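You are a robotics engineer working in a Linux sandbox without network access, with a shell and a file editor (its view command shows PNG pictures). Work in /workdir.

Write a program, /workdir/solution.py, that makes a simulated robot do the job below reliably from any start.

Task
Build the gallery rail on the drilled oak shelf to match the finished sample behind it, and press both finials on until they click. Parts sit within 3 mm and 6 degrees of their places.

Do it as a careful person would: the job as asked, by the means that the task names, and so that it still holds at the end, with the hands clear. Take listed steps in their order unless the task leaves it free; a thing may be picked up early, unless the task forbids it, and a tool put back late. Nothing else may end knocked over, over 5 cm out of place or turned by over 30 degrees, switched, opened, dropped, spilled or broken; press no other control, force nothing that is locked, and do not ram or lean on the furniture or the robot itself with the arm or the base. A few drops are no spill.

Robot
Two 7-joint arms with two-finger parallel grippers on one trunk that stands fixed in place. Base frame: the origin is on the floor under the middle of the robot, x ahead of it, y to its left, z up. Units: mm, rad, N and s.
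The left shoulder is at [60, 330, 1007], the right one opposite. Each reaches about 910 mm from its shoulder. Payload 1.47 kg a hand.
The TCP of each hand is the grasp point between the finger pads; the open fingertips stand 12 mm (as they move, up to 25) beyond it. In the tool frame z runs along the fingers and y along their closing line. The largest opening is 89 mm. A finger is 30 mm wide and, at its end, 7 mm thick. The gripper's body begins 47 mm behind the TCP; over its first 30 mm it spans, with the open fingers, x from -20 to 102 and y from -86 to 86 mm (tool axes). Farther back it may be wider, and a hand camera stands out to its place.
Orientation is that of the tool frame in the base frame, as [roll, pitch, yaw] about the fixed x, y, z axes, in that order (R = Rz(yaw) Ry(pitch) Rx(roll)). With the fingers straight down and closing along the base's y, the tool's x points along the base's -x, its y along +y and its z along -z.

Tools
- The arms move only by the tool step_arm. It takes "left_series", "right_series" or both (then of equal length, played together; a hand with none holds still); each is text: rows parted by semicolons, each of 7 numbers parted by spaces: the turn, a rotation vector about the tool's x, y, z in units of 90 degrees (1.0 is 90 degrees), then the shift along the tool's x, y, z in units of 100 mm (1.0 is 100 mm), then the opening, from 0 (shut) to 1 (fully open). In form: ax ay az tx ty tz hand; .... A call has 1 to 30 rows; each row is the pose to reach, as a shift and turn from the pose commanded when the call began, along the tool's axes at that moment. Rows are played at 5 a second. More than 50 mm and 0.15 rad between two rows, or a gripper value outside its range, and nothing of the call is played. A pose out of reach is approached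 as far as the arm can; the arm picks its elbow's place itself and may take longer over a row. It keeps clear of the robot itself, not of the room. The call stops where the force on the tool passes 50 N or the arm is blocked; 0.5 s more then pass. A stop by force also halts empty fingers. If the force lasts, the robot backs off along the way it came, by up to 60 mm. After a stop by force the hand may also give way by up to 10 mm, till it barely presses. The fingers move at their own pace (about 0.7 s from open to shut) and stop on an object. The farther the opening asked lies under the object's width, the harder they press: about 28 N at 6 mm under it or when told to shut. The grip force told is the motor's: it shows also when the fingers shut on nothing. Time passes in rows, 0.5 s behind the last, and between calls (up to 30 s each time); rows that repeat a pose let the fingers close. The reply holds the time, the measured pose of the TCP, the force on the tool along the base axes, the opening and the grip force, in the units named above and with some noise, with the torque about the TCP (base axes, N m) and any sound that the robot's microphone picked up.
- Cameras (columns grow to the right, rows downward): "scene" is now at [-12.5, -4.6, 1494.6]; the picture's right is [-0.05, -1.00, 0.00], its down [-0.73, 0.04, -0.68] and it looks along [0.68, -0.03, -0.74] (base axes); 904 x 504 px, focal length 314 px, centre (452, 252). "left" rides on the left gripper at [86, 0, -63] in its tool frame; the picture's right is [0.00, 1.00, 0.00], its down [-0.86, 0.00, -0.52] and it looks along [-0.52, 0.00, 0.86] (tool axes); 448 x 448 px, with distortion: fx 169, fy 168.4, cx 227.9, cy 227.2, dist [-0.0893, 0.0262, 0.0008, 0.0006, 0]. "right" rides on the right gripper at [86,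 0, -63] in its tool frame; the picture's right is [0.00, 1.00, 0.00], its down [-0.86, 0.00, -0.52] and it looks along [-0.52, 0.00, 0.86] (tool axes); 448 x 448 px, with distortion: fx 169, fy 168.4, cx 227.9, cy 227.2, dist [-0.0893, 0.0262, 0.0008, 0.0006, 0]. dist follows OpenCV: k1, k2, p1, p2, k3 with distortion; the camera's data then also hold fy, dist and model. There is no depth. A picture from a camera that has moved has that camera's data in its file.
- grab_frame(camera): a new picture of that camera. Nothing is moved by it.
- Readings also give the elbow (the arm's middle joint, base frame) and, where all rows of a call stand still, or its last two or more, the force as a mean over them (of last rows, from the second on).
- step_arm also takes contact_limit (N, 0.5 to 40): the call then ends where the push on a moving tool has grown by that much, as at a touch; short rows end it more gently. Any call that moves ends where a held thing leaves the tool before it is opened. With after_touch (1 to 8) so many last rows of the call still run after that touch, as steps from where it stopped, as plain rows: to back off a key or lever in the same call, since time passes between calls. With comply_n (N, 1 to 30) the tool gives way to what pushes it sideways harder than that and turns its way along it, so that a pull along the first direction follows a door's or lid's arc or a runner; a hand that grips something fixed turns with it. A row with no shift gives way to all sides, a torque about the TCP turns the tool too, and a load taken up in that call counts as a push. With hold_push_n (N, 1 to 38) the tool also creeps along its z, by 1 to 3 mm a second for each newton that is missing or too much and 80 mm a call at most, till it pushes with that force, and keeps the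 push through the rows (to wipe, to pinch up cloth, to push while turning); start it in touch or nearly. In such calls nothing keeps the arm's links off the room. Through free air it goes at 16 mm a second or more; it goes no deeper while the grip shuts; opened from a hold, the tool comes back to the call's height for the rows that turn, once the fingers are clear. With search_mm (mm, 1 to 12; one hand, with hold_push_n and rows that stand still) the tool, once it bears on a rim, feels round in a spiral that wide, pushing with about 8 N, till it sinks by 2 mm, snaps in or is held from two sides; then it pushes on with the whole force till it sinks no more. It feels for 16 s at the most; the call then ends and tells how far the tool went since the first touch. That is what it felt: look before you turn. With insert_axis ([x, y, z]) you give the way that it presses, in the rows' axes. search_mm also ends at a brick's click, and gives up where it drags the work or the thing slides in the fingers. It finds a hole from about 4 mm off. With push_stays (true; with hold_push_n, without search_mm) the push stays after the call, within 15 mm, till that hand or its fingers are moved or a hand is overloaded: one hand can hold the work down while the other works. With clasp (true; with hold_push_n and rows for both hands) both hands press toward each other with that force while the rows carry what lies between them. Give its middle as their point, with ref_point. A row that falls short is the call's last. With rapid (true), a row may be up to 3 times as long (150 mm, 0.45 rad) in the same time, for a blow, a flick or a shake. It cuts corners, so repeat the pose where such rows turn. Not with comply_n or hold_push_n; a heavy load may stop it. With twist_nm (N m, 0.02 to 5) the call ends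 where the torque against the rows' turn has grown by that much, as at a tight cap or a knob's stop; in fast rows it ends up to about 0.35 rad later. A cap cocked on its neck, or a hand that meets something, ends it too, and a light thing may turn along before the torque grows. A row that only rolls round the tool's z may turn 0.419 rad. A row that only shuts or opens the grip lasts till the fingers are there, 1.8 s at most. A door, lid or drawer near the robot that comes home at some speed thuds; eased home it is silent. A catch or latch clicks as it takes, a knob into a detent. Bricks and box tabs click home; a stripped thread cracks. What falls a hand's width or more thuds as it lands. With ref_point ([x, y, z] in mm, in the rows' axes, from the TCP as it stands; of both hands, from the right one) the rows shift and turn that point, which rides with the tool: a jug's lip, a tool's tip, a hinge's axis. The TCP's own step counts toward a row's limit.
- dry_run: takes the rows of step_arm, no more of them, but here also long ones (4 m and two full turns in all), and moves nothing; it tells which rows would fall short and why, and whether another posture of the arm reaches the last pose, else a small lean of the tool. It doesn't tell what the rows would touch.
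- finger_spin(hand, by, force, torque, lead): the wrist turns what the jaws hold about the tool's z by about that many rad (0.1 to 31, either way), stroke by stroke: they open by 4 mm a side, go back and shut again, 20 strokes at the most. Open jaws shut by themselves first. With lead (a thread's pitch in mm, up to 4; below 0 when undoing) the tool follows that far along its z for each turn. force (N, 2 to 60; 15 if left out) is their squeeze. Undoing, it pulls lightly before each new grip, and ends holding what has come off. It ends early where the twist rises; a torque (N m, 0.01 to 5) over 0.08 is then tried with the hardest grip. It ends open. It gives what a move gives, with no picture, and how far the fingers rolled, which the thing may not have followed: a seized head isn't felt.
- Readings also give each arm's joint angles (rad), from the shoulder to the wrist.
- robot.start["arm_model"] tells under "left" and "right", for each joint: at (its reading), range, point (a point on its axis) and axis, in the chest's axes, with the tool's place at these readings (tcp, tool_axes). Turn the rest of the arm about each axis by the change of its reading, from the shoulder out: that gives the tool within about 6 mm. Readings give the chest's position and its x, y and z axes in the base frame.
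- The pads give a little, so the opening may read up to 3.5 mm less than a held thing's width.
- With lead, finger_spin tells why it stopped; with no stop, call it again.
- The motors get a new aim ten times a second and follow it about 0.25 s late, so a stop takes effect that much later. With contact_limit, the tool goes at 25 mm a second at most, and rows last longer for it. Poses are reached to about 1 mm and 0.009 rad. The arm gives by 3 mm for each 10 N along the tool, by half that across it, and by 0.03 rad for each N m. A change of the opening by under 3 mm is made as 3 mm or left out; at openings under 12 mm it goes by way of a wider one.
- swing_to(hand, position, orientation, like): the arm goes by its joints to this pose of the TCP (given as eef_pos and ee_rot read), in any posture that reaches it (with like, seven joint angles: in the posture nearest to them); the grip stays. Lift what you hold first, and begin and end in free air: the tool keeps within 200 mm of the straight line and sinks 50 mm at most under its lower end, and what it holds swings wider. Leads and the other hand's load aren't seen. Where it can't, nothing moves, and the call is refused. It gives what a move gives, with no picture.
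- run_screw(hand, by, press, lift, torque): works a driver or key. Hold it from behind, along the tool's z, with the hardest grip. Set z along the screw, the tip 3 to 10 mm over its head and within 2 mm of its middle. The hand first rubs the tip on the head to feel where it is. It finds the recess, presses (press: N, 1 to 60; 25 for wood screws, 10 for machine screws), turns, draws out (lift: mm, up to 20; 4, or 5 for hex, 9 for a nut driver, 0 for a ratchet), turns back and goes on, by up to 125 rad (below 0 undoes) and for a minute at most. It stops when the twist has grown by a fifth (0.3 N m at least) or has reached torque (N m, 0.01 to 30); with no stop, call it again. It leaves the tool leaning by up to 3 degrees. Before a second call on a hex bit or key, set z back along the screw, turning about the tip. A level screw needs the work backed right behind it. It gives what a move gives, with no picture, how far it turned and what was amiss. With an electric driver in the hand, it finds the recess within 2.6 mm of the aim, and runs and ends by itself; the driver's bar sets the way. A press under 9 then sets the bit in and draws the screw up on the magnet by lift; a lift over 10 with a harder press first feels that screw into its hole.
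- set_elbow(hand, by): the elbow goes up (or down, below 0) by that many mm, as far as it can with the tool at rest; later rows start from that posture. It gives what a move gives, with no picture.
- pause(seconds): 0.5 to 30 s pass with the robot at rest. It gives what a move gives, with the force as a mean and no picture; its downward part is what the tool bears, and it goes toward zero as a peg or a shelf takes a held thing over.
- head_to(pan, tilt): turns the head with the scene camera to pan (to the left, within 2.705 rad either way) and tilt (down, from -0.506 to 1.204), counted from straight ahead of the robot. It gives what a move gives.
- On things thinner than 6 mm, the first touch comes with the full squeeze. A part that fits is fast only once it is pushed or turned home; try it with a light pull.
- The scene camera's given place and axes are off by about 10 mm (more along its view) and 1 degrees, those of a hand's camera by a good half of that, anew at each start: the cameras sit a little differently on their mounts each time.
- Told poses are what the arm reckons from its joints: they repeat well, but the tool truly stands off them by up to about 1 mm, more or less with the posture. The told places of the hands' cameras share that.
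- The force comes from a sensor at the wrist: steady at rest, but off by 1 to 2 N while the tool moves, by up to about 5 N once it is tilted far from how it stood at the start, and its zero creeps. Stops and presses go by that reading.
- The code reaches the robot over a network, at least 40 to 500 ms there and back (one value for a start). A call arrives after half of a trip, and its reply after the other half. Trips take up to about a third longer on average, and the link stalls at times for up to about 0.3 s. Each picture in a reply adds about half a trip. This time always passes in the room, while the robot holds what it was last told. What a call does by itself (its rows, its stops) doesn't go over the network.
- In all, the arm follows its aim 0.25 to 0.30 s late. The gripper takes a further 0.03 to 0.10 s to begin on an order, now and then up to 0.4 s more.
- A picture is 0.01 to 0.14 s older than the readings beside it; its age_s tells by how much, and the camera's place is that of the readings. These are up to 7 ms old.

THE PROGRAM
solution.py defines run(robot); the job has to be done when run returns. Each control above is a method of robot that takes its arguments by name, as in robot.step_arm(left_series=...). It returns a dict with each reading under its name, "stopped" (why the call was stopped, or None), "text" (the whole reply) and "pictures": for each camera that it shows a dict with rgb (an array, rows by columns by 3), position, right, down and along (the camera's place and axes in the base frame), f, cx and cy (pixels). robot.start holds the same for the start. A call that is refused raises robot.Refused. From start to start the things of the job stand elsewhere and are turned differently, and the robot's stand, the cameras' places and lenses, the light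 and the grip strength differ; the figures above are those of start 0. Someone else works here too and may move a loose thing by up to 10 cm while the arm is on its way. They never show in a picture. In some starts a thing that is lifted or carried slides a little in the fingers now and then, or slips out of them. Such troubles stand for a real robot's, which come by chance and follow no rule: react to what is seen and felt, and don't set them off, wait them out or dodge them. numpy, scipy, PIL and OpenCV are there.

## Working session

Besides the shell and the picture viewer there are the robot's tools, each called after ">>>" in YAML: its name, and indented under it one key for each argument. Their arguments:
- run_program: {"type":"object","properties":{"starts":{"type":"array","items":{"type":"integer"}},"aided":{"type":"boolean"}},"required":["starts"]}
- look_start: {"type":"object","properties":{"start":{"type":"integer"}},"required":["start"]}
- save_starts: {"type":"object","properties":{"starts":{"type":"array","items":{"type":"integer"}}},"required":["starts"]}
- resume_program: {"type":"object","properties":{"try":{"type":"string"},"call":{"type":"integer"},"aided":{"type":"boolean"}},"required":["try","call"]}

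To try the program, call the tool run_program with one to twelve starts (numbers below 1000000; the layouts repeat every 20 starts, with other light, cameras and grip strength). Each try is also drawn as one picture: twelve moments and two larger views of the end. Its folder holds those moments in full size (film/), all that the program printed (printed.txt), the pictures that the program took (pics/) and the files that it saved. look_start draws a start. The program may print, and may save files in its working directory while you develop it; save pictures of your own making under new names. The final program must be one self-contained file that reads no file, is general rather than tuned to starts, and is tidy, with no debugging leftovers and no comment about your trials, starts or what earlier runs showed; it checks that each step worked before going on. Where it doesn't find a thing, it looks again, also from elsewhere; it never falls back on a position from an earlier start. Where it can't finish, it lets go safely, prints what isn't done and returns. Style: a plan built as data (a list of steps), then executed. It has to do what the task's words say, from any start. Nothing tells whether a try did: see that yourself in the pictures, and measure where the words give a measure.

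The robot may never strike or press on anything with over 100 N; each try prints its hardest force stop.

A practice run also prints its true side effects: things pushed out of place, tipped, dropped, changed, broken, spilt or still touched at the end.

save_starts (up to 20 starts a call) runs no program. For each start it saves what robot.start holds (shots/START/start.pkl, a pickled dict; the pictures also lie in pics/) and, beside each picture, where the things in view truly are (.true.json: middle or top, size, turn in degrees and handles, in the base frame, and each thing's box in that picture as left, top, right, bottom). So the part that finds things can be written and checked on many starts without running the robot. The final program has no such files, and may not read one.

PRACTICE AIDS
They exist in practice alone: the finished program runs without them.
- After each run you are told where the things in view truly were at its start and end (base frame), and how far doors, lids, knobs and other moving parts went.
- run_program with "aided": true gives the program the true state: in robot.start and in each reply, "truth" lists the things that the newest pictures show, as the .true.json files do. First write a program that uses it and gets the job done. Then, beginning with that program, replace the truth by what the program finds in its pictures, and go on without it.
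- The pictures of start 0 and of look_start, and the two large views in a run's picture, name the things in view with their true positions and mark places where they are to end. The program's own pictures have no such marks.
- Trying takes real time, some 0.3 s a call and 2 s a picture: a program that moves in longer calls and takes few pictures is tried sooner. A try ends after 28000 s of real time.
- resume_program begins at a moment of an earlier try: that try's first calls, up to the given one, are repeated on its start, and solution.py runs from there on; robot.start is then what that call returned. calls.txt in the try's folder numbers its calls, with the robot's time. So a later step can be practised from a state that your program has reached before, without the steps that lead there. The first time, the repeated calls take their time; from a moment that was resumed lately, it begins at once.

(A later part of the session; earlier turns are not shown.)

```bash
cd /workdir; cat dev/src/10_base* dev/src/20_parts* dev/src/30_arm*
```

```text
"""Builds the gallery rail on the drilled shelf and presses both finials home.

Lengths are in mm, angles in degrees and forces in N. A pose is a 4 x 4 matrix.
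"""
import itertools
from collections import namedtuple
from contextlib import suppress

import cv2
import numpy as np
from scipy import ndimage
from scipy.optimize import least_squares
from scipy.spatial.transform import Rotation

inv, norm = np.linalg.inv, np.linalg.norm


class Trouble(Exception):
    """A step did not work out."""


# ---------------------------------------------------------------- poses

def frame(position=(0, 0, 0), yaw=0.0, lean=0.0, roll=0.0):
    pose = np.eye(4)
    pose[:3, :3] = Rotation.from_euler("ZXY", [yaw, roll, -lean], degrees=True).as_matrix()
    pose[:3, 3] = position
    return pose


def tool(position=(0, 0, 0), yaw=0.0, lean=0.0, roll=0.0):
    """Fingers down, camera on the side of yaw; lean tips the fingers that way."""
    return frame(position, yaw, lean, roll) @ np.diag([1.0, -1.0, -1.0, 1.0])


def tool_angles(pose):
    yaw, roll, pitch = Rotation.from_matrix(pose[:3, :3] * [1, -1, -1]).as_euler("ZXY", degrees=True)
    return np.array([yaw, -pitch, roll])


def nudge(step):
    """The pose of a shift and a rotation vector."""
    pose = frame(step[:3])
    pose[:3, :3] = Rotation.from_rotvec(step[3:], degrees=True).as_matrix()
    return pose


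def steps_of(pose):
    return np.r_[pose[:3, 3], Rotation.from_matrix(pose[:3, :3]).as_rotvec(degrees=True)]


def raised(pose, height):
    return frame((0, 0, height)) @ pose


def place(pose, points):
    """Points carried by one pose or by a stack of poses."""
    return points @ np.swapaxes(pose[..., :3, :3], -1, -2) + pose[..., None, :3, 3]


def heading(vector):
    return np.degrees(np.arctan2(vector[1], vector[0]))


def wrap(angle):
    return (angle + 180) % 360 - 180


def unit(vectors):
    return vectors / (norm(vectors, axis=-1, keepdims=True) + 1e-9)


def dot(a, b):
    return np.sum(a * b, axis=-1, keepdims=True)


# ---------------------------------------------------------------- the parts

RING = np.stack([np.cos(np.arange(24) * np.pi / 12), np.sin(np.arange(24) * np.pi / 12)], axis=1)
UP = np.array([0.0, 0.0, 1.0])


def corners(box):
    return np.array(list(itertools.product(*np.transpose(box))), float)


def lattice(box, spacing):
    lines = [np.linspace(low, high, int((high - low) / spacing) + 2) for low, high in np.transpose(box)]
    return np.array(list(itertools.product(*lines)))


def along_loop(loop, spacing):
    """Evenly spaced points along a closed line, and its direction at each."""
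    sides = np.roll(loop, -1, axis=0) - loop
    ends = np.cumsum(norm(sides, axis=1))
    stations = np.arange(spacing / 2, ends[-1], spacing)
    side = np.searchsorted(ends, stations)
    tangents = unit(sides[side])
    return loop[side] + sides[side] - (ends[side] - stations)[:, None] * tangents, tangents


def crosses(eye, points, boxes, margin=0.0, reach=np.inf):
    """Which lines of sight from the eye through the points meet a box; reach 1 ends them at the points."""
    grown = boxes + [[-margin], [margin]]
    times = (grown[:, :, None] - eye) / (points - eye + 1e-9)
    enter, leave = times.min(axis=1).max(axis=-1), times.max(axis=1).min(axis=-1)
    return ((enter < leave) & (leave > 0) & (enter < reach)).any(axis=0)


def box_distance(points, boxes):
    """How far points lie outside the nearest of some boxes."""
    nearest = np.inf
    for low, high in boxes:
        nearest = np.minimum(nearest, np.maximum(low - points, points - high).max(axis=-1))
    return nearest


class Turned:
    """A part from the lathe, as convex pieces of (height, radius); height 0 is the face that it stands on.

    Its beds are the ways it can rest on a flat top, as poses over the origin with its length along x.
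    """
    round = True

    def __init__(self, name, width, pieces, dark=False):
        self.name, self.width, self.dark = name, width, dark
        self.pieces = [np.array([(*(r * spoke), h) for h, r in piece for spoke in RING]) for piece in pieces]
        self.boxes = np.array([[piece.min(axis=0), piece.max(axis=0)] for piece in self.pieces])
        self.corners = np.vstack([piece[::6] for piece in self.pieces])
        self.foot, self.top = self.corners[:, 2].min(), self.corners[:, 2].max()
        self.radius = self.corners[:, 0].max()
        self.skin = np.vstack([piece[::3] for piece in self.pieces]
                              + [lattice([(0, 0, self.foot), (0, 0, self.top)], 5)])
        lying = frame((0, 0, self.radius), 0, -90) @ frame((0, 0, -(self.foot + self.top) / 2))
        self.beds = [lying] if self.foot < 0 else [frame(), lying]

    def outline(self, eye, up):
        """Points of the outline seen from the eye, the outline's direction there, and which are hole rims."""
        ahead = unit([0, 0, self.top / 2] - eye)
        right = unit(np.cross(ahead, [0.3, 0.5, 0.1]))
        axes = np.stack([right, np.cross(right, ahead)], axis=1)

        def flat(points):
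            return np.float32(100 * (points - eye) @ axes / dot(points - eye, ahead))

        loops = [piece[cv2.convexHull(flat(piece), returnPoints=False)[:, 0]] for piece in self.pieces]
        points, tangents = [], []
        for loop in loops:
            own, directions = along_loop(loop, 1.2)
            others = [flat(other) for other in loops if other is not loop]
            beside = flat(own + 0.5 * unit(np.cross(directions, eye - own)))
            free = [all(cv2.pointPolygonTest(other, tuple(spot.tolist()), False) < 0 for other in others)
                    for spot in beside]
            points.append(own[free])
            tangents.append(directions[free])
        points = np.vstack(points)
        return points, np.vstack(tangents), np.zeros(len(points), bool)


class Plank:
    """A flat part, as boxes with holes through them; its beds are flat, on either side and upside down."""
    round = dark = False

    def __init__(self, name, boxes, holes, bore=3.3):
        self.name, self.boxes, self.holes = name, np.array(boxes, float), np.array(holes, float)
        self.corners = np.vstack([corners(box) for box in self.boxes])
        self.foot, self.top = self.corners[:, 2].min(), self.corners[:, 2].max()
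        self.width = np.ptp(self.corners[:, 1])
        centred = frame((0, 0, -(self.foot + self.top) / 2))
        turned = [frame(roll=roll) @ centred for roll in (0, 90, -90, 180)]
        self.beds = [raised(pose, -place(pose, self.corners)[:, 2].min()) for pose in turned]
        self.faces = [self.upper_edges(bed, bore) for bed in self.beds]
        self.skin = np.vstack([points[~in_hole] for points, _, in_hole in self.faces[::3]])

    def upper_edges(self, bed, bore):
        boxes = np.sort(place(bed, self.boxes), axis=1)
        rims = [along_loop(corners(box)[[1, 5, 7, 3]], 4.0) for box in boxes]
        count = sum(len(points) for points, _ in rims)
        for x, y, _ in place(bed, self.holes) if abs(bed[2, 2]) > 0.5 else ():
            top = max(high[2] for low, high in boxes if low[0] < x < high[0])
            rims.append(along_loop((x, y, top) + np.c_[bore * RING[::-1], np.zeros(24)], 1.0))
        points, tangents = (np.vstack(part) for part in zip(*rims))
        return place(inv(bed), points), tangents @ bed[:3, :3], np.arange(len(points)) >= count

    def outline(self, eye, up):
        """As for a turned part, but only the upper edges, which stay sharp in any light."""
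        index = np.argmax([bed[2, :3] @ up for bed in self.beds])
        points, tangents, in_hole = self.faces[index]
        beside = points + 0.6 * np.cross(tangents, self.beds[index][2, :3])
        keep = ~np.where(in_hole, crosses(eye, points, self.boxes, -0.2, 1.0), crosses(eye, beside, self.boxes))
        return points[keep], tangents[keep], in_hole[keep]


PEG_BODY, RAIL_HEIGHT, SHELF_HEIGHT, RACK_HEIGHT = 46.0, 14.0, 21.0, 18.0
TENON = [(-10, 2.3), (-9, 3.1), (0, 3.1)]
SPINDLE_HALF = [TENON, [(0, 6.5), (7, 6.5)], [(7, 5.5), (10, 5.5), (11, 4.6)]]
SPINDLE = Turned("spindle", 13.0, SPINDLE_HALF + [[(PEG_BODY - h, r) for h, r in piece] for piece in SPINDLE_HALF]
                 + [[(11, 4.6), (15, 5.8), (20, 7.25), (23, 7.5), (26, 7.25), (31, 5.8), (35, 4.6)]])
POST = Turned("post", 20.0, [TENON, [(0, 10), (23, 10), (PEG_BODY, 10)],
                             [(PEG_BODY, 3.1), (58, 3.1), (69, 3.1), (70, 2.3)]], dark=True)
FINIAL = Turned("finial", 19.0, [[(0, 9), (3.5, 9), (5.5, 7.5)],
                                 [(5, 7.2), (9, 8.9), (13, 9.3), (17, 8.5), (21, 5.9), (23.5, 2.3)]], dark=True)
SHORT_RAIL = Plank("short rail", [[(-72, -10, 0), (-51.6, 10, 7)], [(-51.6, -10, 0), (72, 10, 14)]],
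                   [(x, 0, 0) for x in (-62, 0, 60)], 3.6)
LONG_RAIL = Plank("long rail", [[(-190, -10, 7), (-169.6, 10, 14)], [(-169.6, -10, 0), (169.6, 10, 14)],
                                [(169.6, -10, 7), (190, 10, 14)]],
                  [(x, 0, 0) for x in (-180, -108, -36, 36, 108, 180)], 3.6)
SHELF = Plank("shelf", [[(-80, -200, -19), (80, 200, 0)]],
              [(-62, y, 0) for y in (-180, -108, -36, 36, 108, 180)]
              + [(x, y, 0) for x in (0, 60) for y in (-180, 180)])
RACK_HOLES = [(x, y, 0) for x in (-24, 24) for y in (-72, -36, 0, 36, 72)]
RACK = Plank("rack", [[(-42, -100, -RACK_HEIGHT), (42, 100, 0)]], RACK_HOLES + [(0, -92, 0), (0, 92, 0)])
PARTS = {LONG_RAIL: 1, SHORT_RAIL: 2, POST: 2, SPINDLE: 8, FINIAL: 2}
PEGS = (POST, SPINDLE)


class Thing:
    """A part and where it is: local is its pose on the thing or in the hand that carries it, if any.

    A rough thing was not measured well enough for anything but to be laid on the bare table.
    """

    def __init__(self, kind, local, carrier=None, rough=False):
        self.kind, self.local, self.carrier, self.rough = kind, local, carrier, rough

    @property
    def pose(self):
        return self.carrier.pose @ self.local if self.carrier else self.local

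    def put(self, pose, carrier):
        self.local, self.carrier = inv(carrier.pose) @ pose if carrier else pose, carrier

    @property
    def corners(self):
        return place(self.pose, self.kind.corners)

    @property
    def middle(self):
        return place(self.pose, np.array([[0, 0, (self.kind.foot + self.kind.top) / 2]]))[0]

    @property
    def bed(self):
        return max(self.kind.beds, key=lambda bed: bed[2, :3] @ self.pose[2, :3])

    @property
    def upright(self):
        return self.pose[2, 2] > 0.8

    @property
    def overturned(self):
        return not (self.kind.round or self.upright)

    @property
    def pegged(self):
        return self.kind in PEGS and isinstance(self.carrier, Thing)


def same_place(thing, other):
    return norm(thing.middle - other.middle) < 12


def fingertip(gap):
    """How far the fingertips stand beyond the TCP."""
    return np.sqrt(55 ** 2 - (gap / 2 - 9) ** 2) - 29.9


def hand_boxes(gap):
    """The fingers, then the rest of the hand, as boxes in the tool frame."""
    half, tip = gap / 2, fingertip(gap)
    finger = np.array([[(-15, half, tip - 12), (15, half + 7, tip)], [(-15, half, tip - 42), (15, half + 15, tip - 12)],
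                       [(-15, half + 2, tip - 55), (15, half + 30, tip - 42)],
                       [(-15, half + 2, -50), (15, np.clip(half + 47, 60, 87), tip - 55)]])
    other = np.sort(finger * [1, -1, 1], axis=1)
    body = [[(-28, -56, -100), (34, 56, -47)], [(-45, -58, -290), (45, 58, -100)],
            [(-61, -22, -130), (-28, 22, -84)], [(74, -17, -106), (117, 17, -68)]]
    return np.vstack([finger, other, body])


# ---------------------------------------------------------------- the arms

FULL_GAP = 88.7
UPPER_ARM, FOREARM, ELBOW_KINK = 297.7, 351.2, np.radians(12.75)
WRIST_ALONG, WRIST_ACROSS = 247.0, 76.0
AT_EASE = [-0.3, -0.3, 0.0, 2.3, 0.0, 1.1, -0.3]
TILTS = np.arange(-40, 41, 5)
SLIDE = 18.0


class Arm:
    """One arm, with the pose that it was last told (aim) and the one that it reports (pose)."""

    def __init__(self, robot, side):
        self.robot, self.side = robot, side
        self.sign = 1 if side == "left" else -1
        self.shoulder = np.add(robot.start["chest position"], robot.start["arm_model"][side]["point"][0])
        self.offset = np.zeros(3)
        self.read(robot.start)
        self.aim, self.gap, self.parked = self.pose, FULL_GAP, False
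        self.load, self.held_width, self.slid, self.zero = None, 0.0, False, self.force
        picture = robot.start["pictures"][side]
        camera = frame(picture["position"])
        axes = np.transpose([picture["right"], picture["down"], picture["along"]])
        camera[:3, :3] = Rotation.from_matrix(axes).as_matrix()
        self.mount = inv(self.pose) @ camera

    def read(self, reply):
        self.reply = reply
        self.pose = frame(reply[self.side + "_eef_pos"] + self.offset)
        self.pose[:3, :3] = Rotation.from_euler("xyz", reply[self.side + "_ee_rot"]).as_matrix()
        self.opening = reply[self.side + "_opening"]
        self.force = np.array(reply[self.side + "_ft_force"])

    def call(self, control, **arguments):
        try:
            self.read(control(**arguments))
        except self.robot.Refused as refusal:
            raise Trouble(f"the {self.side} arm refused a move: {refusal}") from None

    @property
    def holding(self):
        return self.load is not None and self.opening > 4

    def take(self, thing):
        thing.put(thing.pose, self)
        self.load, self.held_width, self.slid = thing, self.opening, False

    def mind_load(self):
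        """Fingers that have shut further have lost their load, or caught it by a thinner end."""
        if not self.holding:
            self.aim = self.pose
            raise Trouble(f"the {self.load.kind.name} slipped out of the fingers")
        if self.opening < self.held_width - 2.5:
            note("SLID", self.held_width, self.opening, self.force)  #D
            self.held_width, self.slid = self.opening, True
            self.load.put(raised(self.load.pose, -SLIDE), self)

    def bearing(self, point):
        return heading(point - self.shoulder)

    def posture(self, poses):
        """Spare reach, bend of the wrist and turn of the last joint at a stack of poses, elbow up."""
        along = poses[..., :3, 2]
        flange = poses[..., :3, 3] - WRIST_ALONG * along - self.shoulder
        outward = across = unit(flange - dot(flange, along) * along)
        for _ in range(3):
            wrist = flange - WRIST_ACROSS * across
            length, line = norm(wrist, axis=-1, keepdims=True), unit(wrist)
            cosine = (length ** 2 + FOREARM ** 2 - UPPER_ARM ** 2) / (2 * length * FOREARM)
            droop = np.arccos(np.clip(cosine, -1, 1)) + ELBOW_KINK
            forearm = np.cos(droop) * line + np.sin(droop) * unit(line * line[..., 2:] - UP)
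            sideways = forearm - dot(forearm, along) * along
            across = unit(sideways)
        bend = np.degrees(np.arctan2(norm(sideways, axis=-1), dot(forearm, along)[..., 0]))
        bend = np.where(dot(across, outward)[..., 0] > 0, bend, -bend)
        turn = np.degrees(np.arctan2(dot(across, poses[..., :3, 1]), dot(across, poses[..., :3, 0])))
        return UPPER_ARM + FOREARM - length[..., 0], bend, turn[..., 0]

    def strain(self, poses):
        """0 where the arm is at ease; 1 and more where it cannot be relied on."""
        spare, bend, turn = self.posture(poses)
        return (np.maximum(0, (25 - spare) / 20) ** 2 + np.maximum(0, (28 - bend) / 14) ** 2
                + np.maximum(0, (abs(turn) - 140) / 28) ** 2)

    def follow(self, poses, gap=None, stride=45.0, rest=0, **options):
        """Moves through the poses in straight lines; tells whether the last one was reached unstopped."""
        self.gap, self.parked = self.gap if gap is None else min(gap, FULL_GAP), False
        rows, last = [], self.aim
        for pose in poses:
            step = steps_of(inv(last) @ pose)
            count = int(np.ceil(max(norm(step[:3]) / stride, norm(step[3:]) / 7.5, 0.1)))
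            rows += [last @ nudge(step * (i + 1) / count) for i in range(count)]
            last = pose
        rows += [last] * rest
        for first in range(0, len(rows), 30):
            batch = rows[first:first + 30]
            numbers = [np.r_[step[3:] / 90, step[:3] / 100, self.gap / FULL_GAP]
                       for step in (steps_of(inv(self.aim) @ row) for row in batch)]
            series = "; ".join(" ".join(f"{value:.5f}" for value in row) for row in numbers)
            self.call(self.robot.step_arm, **{self.side + "_series": series}, **options)
            self.aim, line = batch[-1].copy(), unit(batch[-1][:3, 3] - self.aim[:3, 3])
            if self.load:
                self.mind_load()
            if self.reply["stopped"]:
                self.aim[:3, 3] += line * (line @ (self.pose - self.aim)[:3, 3])
            miss = steps_of(inv(self.aim) @ self.pose)
            astray = (norm(miss[:3]) > 6 or norm(miss[3:]) > 2) and (norm(self.force) < 7 or self.reply["stopped"])
            if astray:
                self.aim = self.pose
            if astray or self.reply["stopped"]:
                return False
        return True

    def rise(self, height, **options):
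        return self.follow([raised(self.aim, height)], **options)

    def grip(self, gap):
        self.follow([self.aim], gap, rest=3)

    def tare(self):
        self.follow([self.aim], rest=2)
        self.zero = self.force

    def touch(self, depth):
        """Goes down gently by up to depth; tells whether it came to bear on something."""
        bottom = self.pose[2, 3] - depth
        for _ in range(5):
            if (self.force - self.zero)[2] < 1.5:
                if self.rise(bottom - self.aim[2, 3], stride=1, contact_limit=2):
                    return False
                self.rise(-2, rest=2)
            push = self.force - self.zero
            note("   touch", self.pose[2, 3] - bottom - depth, push, self.reply[self.side + "_wrist_torque"])  #D
            if push[2] > 6:
                self.rise(push[2] / 2, rest=2)
            elif push[2] > 1.5:
                return True
        return False

    def shortfall(self, poses, relief, gap=None):
        """How far each of a stack of poses has to rise for hand and load to clear a chart of heights."""
        boxes = np.vstack([hand_boxes(self.gap), hand_boxes(self.gap if gap is None else gap)[:8]])
        points = [lattice(box, 28) for box in boxes]
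        if self.load:
            points.append(place(self.load.local, self.load.kind.skin))
        points = place(poses, np.vstack(points))
        return (look_up(np.broadcast_to(relief, CHART_SHAPE), points) - points[..., 2]).max(axis=-1)

    def travel(self, goal, relief, gap=None):
        """Goes to a pose with hand and load kept above a height, or a chart of heights, on the way."""
        ends = []
        for pose in (self.aim, goal):
            angles, unwound = tool_angles(pose), self.bearing(pose[:3, 3]) + self.posture(pose)[2]
            ends.append(np.r_[pose[:3, 3], unwound + wrap(angles[0] - unwound), angles[1:]])
        change, stride = ends[1] - ends[0], 24 if self.load else 44
        count = int(np.ceil(max(norm(change[:3]) / stride, norm(change[3:]) / 7.3, 1)))
        way = []
        for i in range(count + 1):
            position, (yaw, lean, roll) = np.split(ends[0] + change * i / count, 2)
            bearing, tilts = self.bearing(position), TILTS * (0 < i < count)
            choices = np.array([frame(position, bearing, tilt) for tilt in tilts]) @ tool(0, yaw - bearing, lean, roll)
            lift = np.maximum(0, self.shortfall(choices, relief, gap))
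            choices[:, 2, 3] += lift
            way.append(choices[np.argmin(self.strain(choices) + (tilts / 35) ** 2 + lift / 300)])
        way, rows = np.array(way), np.arange(count + 1)
        way[:, 2, 3] = (way[:, 2, 3] - stride * np.maximum(0, abs(rows - rows[:, None]) - 1)).max(axis=1)
        if not self.follow([way[0], *way, way[-1], goal], gap, rest=1):
            raise Trouble(f"the {self.side} arm did not get where it was sent")
        self.aim = self.aim @ nudge(0.4 * steps_of(inv(self.aim) @ self.pose))

    def park(self, floor):
        """Draws the hand back to its own side and puts the joints at ease."""
        if self.parked:
            return
        self.rise(max(0, floor + 80 - self.pose[2, 3]))
        position = self.shoulder + [370, 120 * self.sign, -20]
        self.call(self.robot.swing_to, hand=self.side, position=position.tolist(), orientation=[np.pi, 0, 0],
                  like=AT_EASE)
        self.aim, self.parked = self.pose, True

    def settle(self, goal, point, within=0.4, yaw_within=1.0):
        """Comes down to a pose, and again until a point of the tool frame is over its place.

        The arm lands on a coarse grid that shifts with each move, so only the axes that are off are moved.
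        """
        self.follow([goal])
        for _ in range(10):
            miss = (place(self.pose, point[None]) - place(goal, point[None]))[0] * [1, 1, 0]
            turn = steps_of(self.pose @ inv(goal))[5]
            off, askew = abs(miss) > within, abs(turn) > yaw_within
            if not (off.any() or askew):
                return
            again = self.aim.copy()
            again[:3, :3] = frame(yaw=-0.7 * turn * askew)[:3, :3] @ again[:3, :3]
            again[:3, 3] -= 0.7 * miss * off
            away = again.copy()
            away[:3, :3] = frame(yaw=1.3 * np.sign(turn) * askew)[:3, :3] @ away[:3, :3]
            away[:3, 3] += 2.6 * np.sign(miss) * off + [0, 0, 2]
            self.follow([away, again])

    def eye(self, position, yaw, lean):
        """The pose that puts the camera at a place, drawn in toward the shoulder as far as need be."""
        pose = tool(position, yaw, lean)
        pose[:3, 3] -= pose[:3, :3] @ self.mount[:3, 3]
        while self.posture(pose)[0] < 15:
            pose[:2, 3] -= 5 * unit(pose[:2, 3] - self.shoulder[:2])
        return pose

    def look(self):
        return View(self, self.robot.grab_frame(camera=self.side)["pictures"][self.side])
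```

```bash
cd /workdir; cat dev/src/40_vision* dev/src/45_search* dev/src/50_grips*
```

```text
# ---------------------------------------------------------------- seeing

class View:
    """A picture from a hand's camera, balanced so that the table is grey and wood is red minus blue."""

    def __init__(self, arm, picture):
        self.arm, self.tool, self.lens = arm, arm.pose, picture
        self.hand = hand_boxes(arm.opening)[:9]
        rgb = cv2.GaussianBlur(np.float32(picture["rgb"]), (0, 0), 0.7)
        pixels = rgb[::4, ::4].reshape(-1, 3)
        bright = pixels.max(axis=1)
        grey = pixels[(np.ptp(pixels, axis=1) < 0.25 * bright) & (bright > 30) & (bright < 200)]
        self.rgb = rgb * np.float32(80 / np.median(grey[:, 1]) / np.median(grey / grey[:, 1:2], axis=0))
        self.wood = self.rgb[..., 0] - self.rgb[..., 2]

    @property
    def camera(self):
        return self.tool @ self.arm.mount

    def project(self, points):
        """Pixels of points that are given in the camera's frame."""
        x, y = np.moveaxis(np.clip(points[..., :2] / np.maximum(points[..., 2:], 1e-3), -2.5, 2.5), -1, 0)
        k1, k2, p1, p2, k3 = self.lens["dist"]
        r2 = x * x + y * y
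        radial = 1 + r2 * (k1 + r2 * (k2 + r2 * k3))
        column = self.lens["f"] * (x * radial + 2 * p1 * x * y + p2 * (r2 + 2 * x * x)) + self.lens["cx"]
        row = self.lens["fy"] * (y * radial + 2 * p2 * x * y + p1 * (r2 + 2 * y * y)) + self.lens["cy"]
        return np.stack([column, row], axis=-1)

    def pixels(self, points):
        return self.project(place(inv(self.camera), points))

    def shows(self, points, margin=2.0):
        """Which points lie in the picture and clear of the hand."""
        pixels = self.pixels(points)
        inside = ((pixels > 4) & (pixels < np.array(self.wood.shape[::-1]) - 5)).all(axis=-1)
        return inside & ~crosses(self.arm.mount[:3, 3], place(inv(self.tool), points), self.hand, margin)


def sample(image, pixels):
    return cv2.remap(image, np.float32(pixels), None, cv2.INTER_CUBIC, borderMode=cv2.BORDER_REPLICATE)


Marks = namedtuple("Marks", "view points pixels normals offsets clear")


def find_edges(view, thing, pose, others, span):
    """Looks across the expected outline, span pixels to either side, for where the wood ends."""
    eye = view.camera[:3, 3]
    local, tangents, in_hole = thing.kind.outline(place(inv(pose), eye[None])[0], pose[2, :3])
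    points = place(pose, local)
    keep = view.shows(points)
    for other in others:
        back = inv(other.pose)
        keep &= ~crosses(place(back, eye[None])[0], place(back, points), other.kind.boxes, 2.0,
                         np.where(in_hole, 1.0 if other.kind.round else 0.97, np.inf))
    if keep.sum() < 4:
        return None
    pixels = view.pixels(points[keep])
    normals = unit(view.pixels(place(pose, (local + 0.3 * tangents)[keep])) - pixels) @ [[0, 1], [-1, 0]]
    steps = np.arange(-span - 2, span + 2.1, 0.5)
    profiles = sample(view.wood, pixels[:, None] + steps[:, None] * normals[:, None])
    drops, steps = profiles[:, :-4] - profiles[:, 4:], steps[2:-2]
    best = 2 + np.argmax((drops * (1 - 0.4 * (steps / span) ** 2))[:, 2:-2], axis=1)
    around = best[:, None] + np.arange(-2, 3)
    peak = np.take_along_axis(drops, around, axis=1)
    slope, curve = peak @ [-2, -1, 0, 1, 2] / 10, peak @ [-2, 1, 2, 1, -2] / 7
    shift = slope / np.maximum(curve, 1e-3)
    clear = (peak[:, 2] > 7) & (abs(shift) < 1.2)
    return Marks(view, local[keep], pixels, normals, steps[best] + 0.5 * np.clip(shift, -1, 1), clear)


def fit(thing, views, others, spread, pivot=None, spans=(8, 4, 2, 2), mount_spread=None):
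    """The pose at which a thing's outline meets the edges in the views, and the share of the outline that does.

    spread tells how far it may shift and turn about the pivot; with mount_spread the camera's seat is fitted too.
    """
    pivot = frame(thing.middle) if pivot is None else pivot
    arm, start, seat = views[0].arm, inv(pivot) @ thing.pose, views[0].arm.mount
    guess, share = np.zeros(7 if mount_spread is None else 13), 0.0

    def apply(values):
        if mount_spread is not None:
            arm.mount = seat @ nudge(values[7:] * mount_spread)
        return pivot @ nudge(values[1:7] * spread) @ start

    def misses(values):
        pose, swell = apply(values), 0.3 * values[0]
        return np.concatenate([
            (dot(m.view.pixels(place(pose, m.points)) - m.pixels, m.normals)[:, 0] + swell - m.offsets)
            for m in marks])

    for span in spans:
        marks = [find_edges(view, thing, apply(guess), others, span) for view in views]
        marks = [m for m in marks if m]
        if not marks:
            break
        clear, tolerance = np.concatenate([m.clear for m in marks]), span / 4

        def residuals(values):
            error = misses(values)[clear] / tolerance
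            return np.r_[np.sign(error) * np.sqrt(np.log1p(error ** 2)), values]

        guess = least_squares(residuals, guess, diff_step=None, max_nfev=15, xtol=1e-4, ftol=1e-4).x
        share = np.sum(clear * np.exp(-misses(guess) ** 2 / 2)) / max(len(clear), 25)
    return apply(guess), share


RESTING = np.array([10, 10, 0.05, 0.01, 0.01, 10])
LOOSE = np.array([10, 10, 1.0, 0.1, 0.1, 20])
ASLANT = np.array([10, 10, 1.0, 0.3, 0.3, 10])
AREA, CELL = np.array([[496, -640], [900, 640]]), 2.0
CHART_SHAPE = tuple(np.int32((AREA[1] - AREA[0]) / CELL))


def best_fit(kind, poses, views, others, spread=RESTING, **options):
    """Of several guesses at a thing's pose, the one that fits best."""
    fits = [fit(Thing(kind, pose), views, others, spread, **options) for pose in poses]
    return max(fits, key=lambda found: found[1])


def plan_view(views, height):
    """The work area from straight above, as colours; each spot comes from the views that look down on it most."""
    x, y = np.meshgrid(*(np.arange(low, high, CELL) for low, high in AREA.T), indexing="ij")
    points = np.stack([x, y, np.full_like(x, height)], axis=-1).reshape(-1, 3)
    total, weights = 0.0, 1e-12
    for view in views:
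        steep = -unit(points - view.camera[:3, 3])[:, 2:]
        weight = (view.shows(points, 4.0)[:, None] * steep ** 24).reshape(*x.shape, 1)
        total = total + weight * sample(view.rgb, view.pixels(points).reshape(*x.shape, 2))
        weights = weights + weight
    return np.float32(total / weights)


def woodiness(rgb):
    return np.clip(((rgb[..., 0] - rgb[..., 2]) / (rgb[..., 0] + rgb[..., 2] + 10) - 0.06) / 0.08, 0, 1)


def redness(rgb):
    """About 0 for oak and for grey, 0.03 and more for the dark wood."""
    return rgb @ np.float32([1, -2, 1]) / (rgb.sum(axis=-1) + 40)


def to_cells(points):
    return (points[..., :2] - AREA[0]) / CELL


def look_up(chart, points):
    cells = np.clip(to_cells(points) + 0.5, 0, np.subtract(CHART_SHAPE, 1)).astype(int)
    return chart[cells[..., 0], cells[..., 1]]


def paint(chart, cells, value, margin):
    """Fills the hull of some cells, and a margin of cells round it."""
    hull = cv2.convexHull(np.int32(np.round(np.clip(cells[:, ::-1], -5000, 5000))))
    cv2.fillConvexPoly(chart, hull, value)
    cv2.polylines(chart, [hull], True, value, int(2 * margin) + 1)


def blank(chart, thing, margin):
    """Wipes a thing off a chart of the work area."""
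    paint(chart, to_cells(thing.corners), 0, margin / CELL)


def match(chart, length, width):
    """Where on the chart a patch of this size stands out best: score, middle and direction."""
    size = int((np.hypot(length, width) / 2 + 14) / CELL)
    x, y = np.meshgrid(*[np.arange(-size, size + 1) * CELL] * 2, indexing="ij")
    found = []
    for yaw in np.arange(0, 180, 3 if length > 100 else 15):
        turned = (x + 1j * y) * np.exp(-1j * np.radians(yaw))
        outside = np.maximum(abs(turned.real) - length / 2, abs(turned.imag) - width / 2)
        inner, ring = (outside < -2) & (outside > -30), (outside > 3) & (outside < 11)
        scores = cv2.filter2D(chart, -1, np.float32(inner / inner.sum() - ring / ring.sum()),
                              borderType=cv2.BORDER_CONSTANT)
        cell = np.unravel_index(np.argmax(scores), scores.shape)
        found.append((scores[cell], AREA[0] + CELL * np.array(cell), yaw))
    return max(found, key=lambda entry: entry[0])


# ---------------------------------------------------------------- searching for a part that may lie anywhere

UNSEEN = 0.3


def relief_of(things, table):
    """A chart of the heights of some things."""
    chart = np.full(CHART_SHAPE, table, np.float32)
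    solids = [place(thing.pose, corners(box)) for thing in things for box in thing.kind.boxes]
    for solid in sorted(solids, key=lambda solid: solid[:, 2].max()):
        paint(chart, to_cells(solid), float(solid[:, 2].max()), 0)
    return chart


def poses_of(spots):
    """The poses of spots given as x, y, z, yaw and slope."""
    poses = np.tile(np.eye(4), (len(spots), 1, 1))
    poses[:, :3, :3] = Rotation.from_euler("ZY", spots[:, 3:] * [1, -1], degrees=True).as_matrix()
    poses[:, :3, 3] = spots[:, :3]
    return poses


class Sight:
    """A view as a camera looking straight down would have it, with the tops of the known things that it shows."""
    SIZE, FOCUS = 480, 200.0

    def __init__(self, view, dark, things):
        self.eye = view.camera[:3, 3]
        slopes = (np.moveaxis(np.indices((self.SIZE, self.SIZE)), 0, -1) - self.SIZE / 2) / self.FOCUS
        points = self.eye + 300 * np.dstack([slopes, -np.ones(slopes.shape[:2])])
        rgb = sample(view.rgb, view.pixels(points))
        if dark:
            self.tone = np.maximum(cv2.GaussianBlur(redness(rgb), (0, 0), 1.3), -0.01) / 0.025
        else:
            self.tone = np.log(np.maximum(rgb[..., 0] - rgb[..., 2], 0) + 15) / 0.13
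        self.tops = np.zeros_like(self.tone)
        for thing in sorted(things, key=lambda thing: thing.corners[:, 2].max()):
            bears = thing.kind not in PARTS or thing.pegged
            paint(self.tops, self.spread(thing.corners), thing.corners[:, 2].max() if bears else 1e4, 2)
        shown = view.shows(points[::4, ::4].reshape(-1, 3), 4.0).reshape(self.SIZE // 4, -1)
        self.tops[~ndimage.binary_erosion(shown).repeat(4, axis=0).repeat(4, axis=1)] = np.inf

    def spread(self, points):
        return (points[..., :2] - self.eye[:2]) * (self.FOCUS / (self.eye[2] - points[..., 2:])) + self.SIZE / 2

    def read(self, points):
        """The tone at points, and whether no known thing is in their way."""
        cell = tuple(np.moveaxis(np.clip(self.spread(points) + 0.5, 0, self.SIZE - 1).astype(int), -1, 0))
        return self.tone[cell], self.tops[cell] < points[..., 2] - 2


class Search:
    """Tries out where a part of some kind may lie, on the table or on the known things."""

    def __init__(self, kind, views, things, table):
        self.kind, self.sights = kind, [Sight(view, kind.dark, things) for view in views]
        low = [thing for thing in things if thing.corners[:, 2].max() < table + 45]
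        self.reliefs = [relief_of(low, table)] + [relief_of(things, table)] * (not kind.round)
        self.length = np.ptp(place(kind.beds[-1], kind.corners)[:, 0])

    def keel(self, bed):
        """Points along the part's underside."""
        solid = place(bed, self.kind.skin)
        stations = np.arange(solid[:, 0].min() + 2, solid[:, 0].max(), 5)
        return np.array([(x, 0, solid[abs(solid[:, 0] - x) < 5.1, 2].min()) for x in stations])

    def rest(self, spots, keel, relief):
        """The spots with the height and slope at which the part comes to rest there."""
        need = look_up(relief, place(poses_of(spots * [1, 1, 0, 1, 0]), keel)) - keel[:, 2]
        slopes = np.array([0, -2, 2, -4, 4, -7, 7, -10, 10, -14, 14, -19, 19, -25, 25, -32, 32])
        heights = np.stack([(need - np.tan(np.radians(slope)) * keel[:, 0]).max(axis=1) for slope in slopes], axis=1)
        best = np.argmin(heights + 0.05 * abs(slopes), axis=1)
        return np.c_[spots[:, :2], heights[np.arange(len(spots)), best], spots[:, 3], slopes[best]]

    def evidence(self, poses, bed, count=200):
        """How well the views show the part's outline at each of a stack of places for its bed; 1 is best."""
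        points, tangents, in_hole = self.kind.outline(place(inv(bed), 2000 * UP[None])[0], bed[2, :3])
        every = len(points) // count + 1
        points, in_hole = place(bed, points[::every]), in_hole[::every]
        outward = unit(np.cross(tangents[::every] @ bed[:3, :3].T, UP))
        pairs = np.float32(np.vstack([points - 2 * outward, points + 2.5 * outward]))
        weights = np.array([norm(poses[:, :3, 3] - sight.eye, axis=1) ** -4.0 for sight in self.sights])
        weights /= weights.max(axis=0)
        total, seen = np.full((2, len(poses), len(points)), 0.05) * [[[UNSEEN]], [[1]]]
        for sight, weight in zip(self.sights, weights):
            near = weight > 0.15
            tone, clear = sight.read(place(np.float32(poses[near]), pairs))
            clear = clear.reshape(-1, 2, len(points)).all(axis=1) * weight[near, None]
            total[near] += clear * np.clip(tone[:, :len(points)] - tone[:, len(points):], -0.5, 1)
            seen[near] += clear
        each = total / seen
        flanks = [each[:, ~in_hole & (side * outward[:, 1] > 0.5)].mean(axis=1) for side in (-1, 1)]
        return (np.minimum(*flanks) + each.mean(axis=1)) / 2

    def sweep(self, cells, bed):
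        """The best spots among all directions at some cells, and their scores."""
        keel, found = self.keel(bed), []
        turn = 360 if self.kind is POST else 180
        for yaw in np.arange(0, turn, min(600 / self.length, 30)):
            along = cells @ [np.cos(np.radians(yaw)), np.sin(np.radians(yaw))]
            some = cells if self.kind.round else cells[along % (self.length / 8) < 4.5]
            spots = np.c_[some, np.zeros((len(some), 3)) + (0, yaw, 0)]
            for relief in self.reliefs:
                spots = self.rest(spots, keel, relief)
                found.append(np.c_[spots, self.evidence(poses_of(spots), bed, 36)])
        found = np.vstack(found)
        return found[np.argsort(-found[:, 5])[:3000], :5]

    def hone(self, spot, bed, shift=4.0):
        """The best spot near a given one, and its score."""
        keel, chance = self.keel(bed), np.random.default_rng(0)
        spread = np.array([1, 1, 1, 150 / self.length, 150 / self.length])
        slide = np.array([np.cos(np.radians(spot[3])), np.sin(np.radians(spot[3])), 0, 0, 0]) * self.length / 60
        spots = spot[None]
        for size in shift * 0.7 ** np.arange(7):
            steps = chance.normal(size=(400, 5)) * spread + chance.normal(size=(400, 1)) * slide
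            spots = np.vstack([spots, spots[np.arange(400) % len(spots)] + size * steps])
            resting = self.rest(spots, keel, self.reliefs[0])
            spots[::2] = resting[::2]
            under = place(poses_of(spots), keel)
            spots[:, 2] += np.maximum(0, (look_up(self.reliefs[0], under) - under[..., 2]).max(axis=1))
            scores = self.evidence(poses_of(spots), bed, 100) - 0.05 * np.tanh((spots[:, 2] - resting[:, 2]) / 4)
            spots = spots[np.argsort(-scores)[:15]].repeat(2, axis=0)
        return scores.max(), spots[0]

    def leads(self, cells, count):
        """The likeliest spots, best first."""
        spots, found = self.sweep(cells, self.kind.beds[0]), []
        while len(spots) and len(found) < 3 * count:
            found.append(max((self.hone(spots[0], bed) for bed in self.kind.beds[:2]), key=lambda lead: lead[0]))
            spots = spots[norm(spots[:, :2] - spots[0, :2], axis=1) > self.length / 4]
        found.sort(key=lambda lead: -lead[0])
        return [(score, spot) for i, (score, spot) in enumerate(found)
                if all(norm(spot[:2] - other[:2]) > 12 for _, other in found[:i])][:count]


# ---------------------------------------------------------------- grips

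Grip = namedtuple("Grip", "local cost width gap")
SPINS = np.array([frame(yaw=yaw) for yaw in range(0, 360, 10)])
OPEN_BY, TIPPED = 16.0, 22.0


def pad_grip(width, point, lean, depth, aside=0.0, yaw=0.0, roll=0.0):
    """The tool's pose on a part that has the point on the pads, depth behind their tips."""
    return tool(point, yaw, lean, roll) @ frame((-aside, 0, depth - fingertip(width)))


def low_grip(width, along, lean, yaw=0.0):
    """A grip on a low part, with the pads' lowest corner just above its foot."""
    tilt, side = np.radians(max(abs(lean), 1)), np.copysign(1, lean)
    inward = min(15 * np.cos(tilt), 11 / np.tan(2 * tilt))
    return frame((along, 0, 2.0), yaw) @ pad_grip(width, (-side * inward, 0, 0), lean, 0, -15 * side)


def stations(kind):
    return (-30, -10, 10, 30, 50) if kind is SHORT_RAIL else range(-144, 145, 36)


def fine_grips(kind, upright):
    """The ways to hold a well measured part so that it can be put in its place, each with its drawback."""
    width = kind.width
    if kind is FINIAL and upright:
        ways = [(low_grip(width, 0, lean), ((lean - 10) / 35) ** 2) for lean in (0, 10, 20, 28, 35, 42)]
    elif kind is FINIAL:
        ways = [(pad_grip(width, (0, 0, 13), 82, 5.5, -2.5), 0.0)]
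    elif kind in PEGS and upright:
        point = (0, 0, 33 if kind is SPINDLE else 24)
        ways = [(pad_grip(width, point, lean, 0), ((lean - 12) / 30) ** 2) for lean in (5, 12, 20, 27, 34, 41, 48)]
    elif kind in PEGS:
        ways = [(pad_grip(width, (0, 0, 42), lean, 3.5, 9), 1.0) for lean in (68, 76)]
    else:
        choices = [(x, yaw, lean, (x / 120) ** 2 + ((lean - 10) / 45) ** 2)
                   for x in stations(kind) for yaw in (0, 180) for lean in (-30, -15, 0, 15, 25, 35, 45)]
        ways = [(low_grip(width, x, lean, yaw), cost) for x, yaw, lean, cost in choices]
        ways += [(pad_grip(width, (x, 0, 7), lean, 10, 0, yaw, roll), cost + 2) for x, yaw, lean, cost in choices
                 for roll in (-35, 35) if kind is LONG_RAIL and abs(lean) < 30]
    return [Grip(local, cost, width, width + OPEN_BY) for local, cost in ways]


def rough_grips(kind, bed):
    """The ways to get hold of a part at all, wherever it lies: across it, askew or, a peg, by its ends."""
    length, width, _ = np.ptp(place(bed, kind.corners), axis=0)
    if kind is FINIAL:
        ways = [(low_grip(width, 0, lean, yaw), (lean / 45) ** 2, width, length)
                for yaw in range(0, 360, 30) for lean in (0, 20, 35, 50)]
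    else:
        places, skews = ((-18, 0, 18), (0, -20, 20, -35, 35)) if kind.round else (stations(kind), (0,))
        ways = [(low_grip(width, x, lean, yaw + skew), (3 * x / length) ** 2 + (lean / 45) ** 2 + abs(skew) / 25,
                 width, width / np.cos(np.radians(skew)) + 30 * np.tan(np.radians(abs(skew))))
                for x, lean, yaw, skew in itertools.product(places, (-30, -15, 0, 15, 30, 45), (0, 180), skews)]
    if kind in PEGS:
        ways += [(frame((0, y, 0)) @ low_grip(length, 0, lean, yaw), 2 + (lean / 45) ** 2, length, length)
                 for y in (-11, 0, 11) for lean in (0, 20) for yaw in (-90, 90)]
    return [Grip(inv(bed) @ local, cost + squeeze, held, min(span + spare, FULL_GAP))
            for local, cost, held, span in ways for spare, squeeze in ((OPEN_BY, 0.0), (OPEN_BY / 2, 1.0))]


def passing_grips(rail, sign, yaw):
    """The grips of giver and taker for a quarter turn of a rail, and the bed that it then has."""
    def across(bed, along):
        width = np.ptp(place(bed, rail.kind.corners)[:, 1])
        local = inv(bed) @ low_grip(width, along * np.cos(np.radians(yaw)), 0, yaw)
        return Grip(local, 0.0, width, width + OPEN_BY)

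    give = across(rail.bed, -28)
    turned = max(rail.kind.beds, key=lambda bed: sign * bed[2, :3] @ give.local[:3, 1])
    return give, across(turned, 28), turned


def tipped(thing):
    """A finial leaning on the rim of its foot, from where it rights itself."""
    return Thing(thing.kind, thing.pose @ frame((0, 0, thing.kind.radius * np.sin(np.radians(TIPPED))), 0, -TIPPED))


def standings(thing):
    """The poses that count as the same: a round part on its foot may be turned any way."""
    if not (thing.kind.round and thing.upright) or thing.rough:
        return thing.pose[None]
    origin = frame(thing.pose[:3, 3])
    return origin @ SPINS @ inv(origin) @ thing.pose
```

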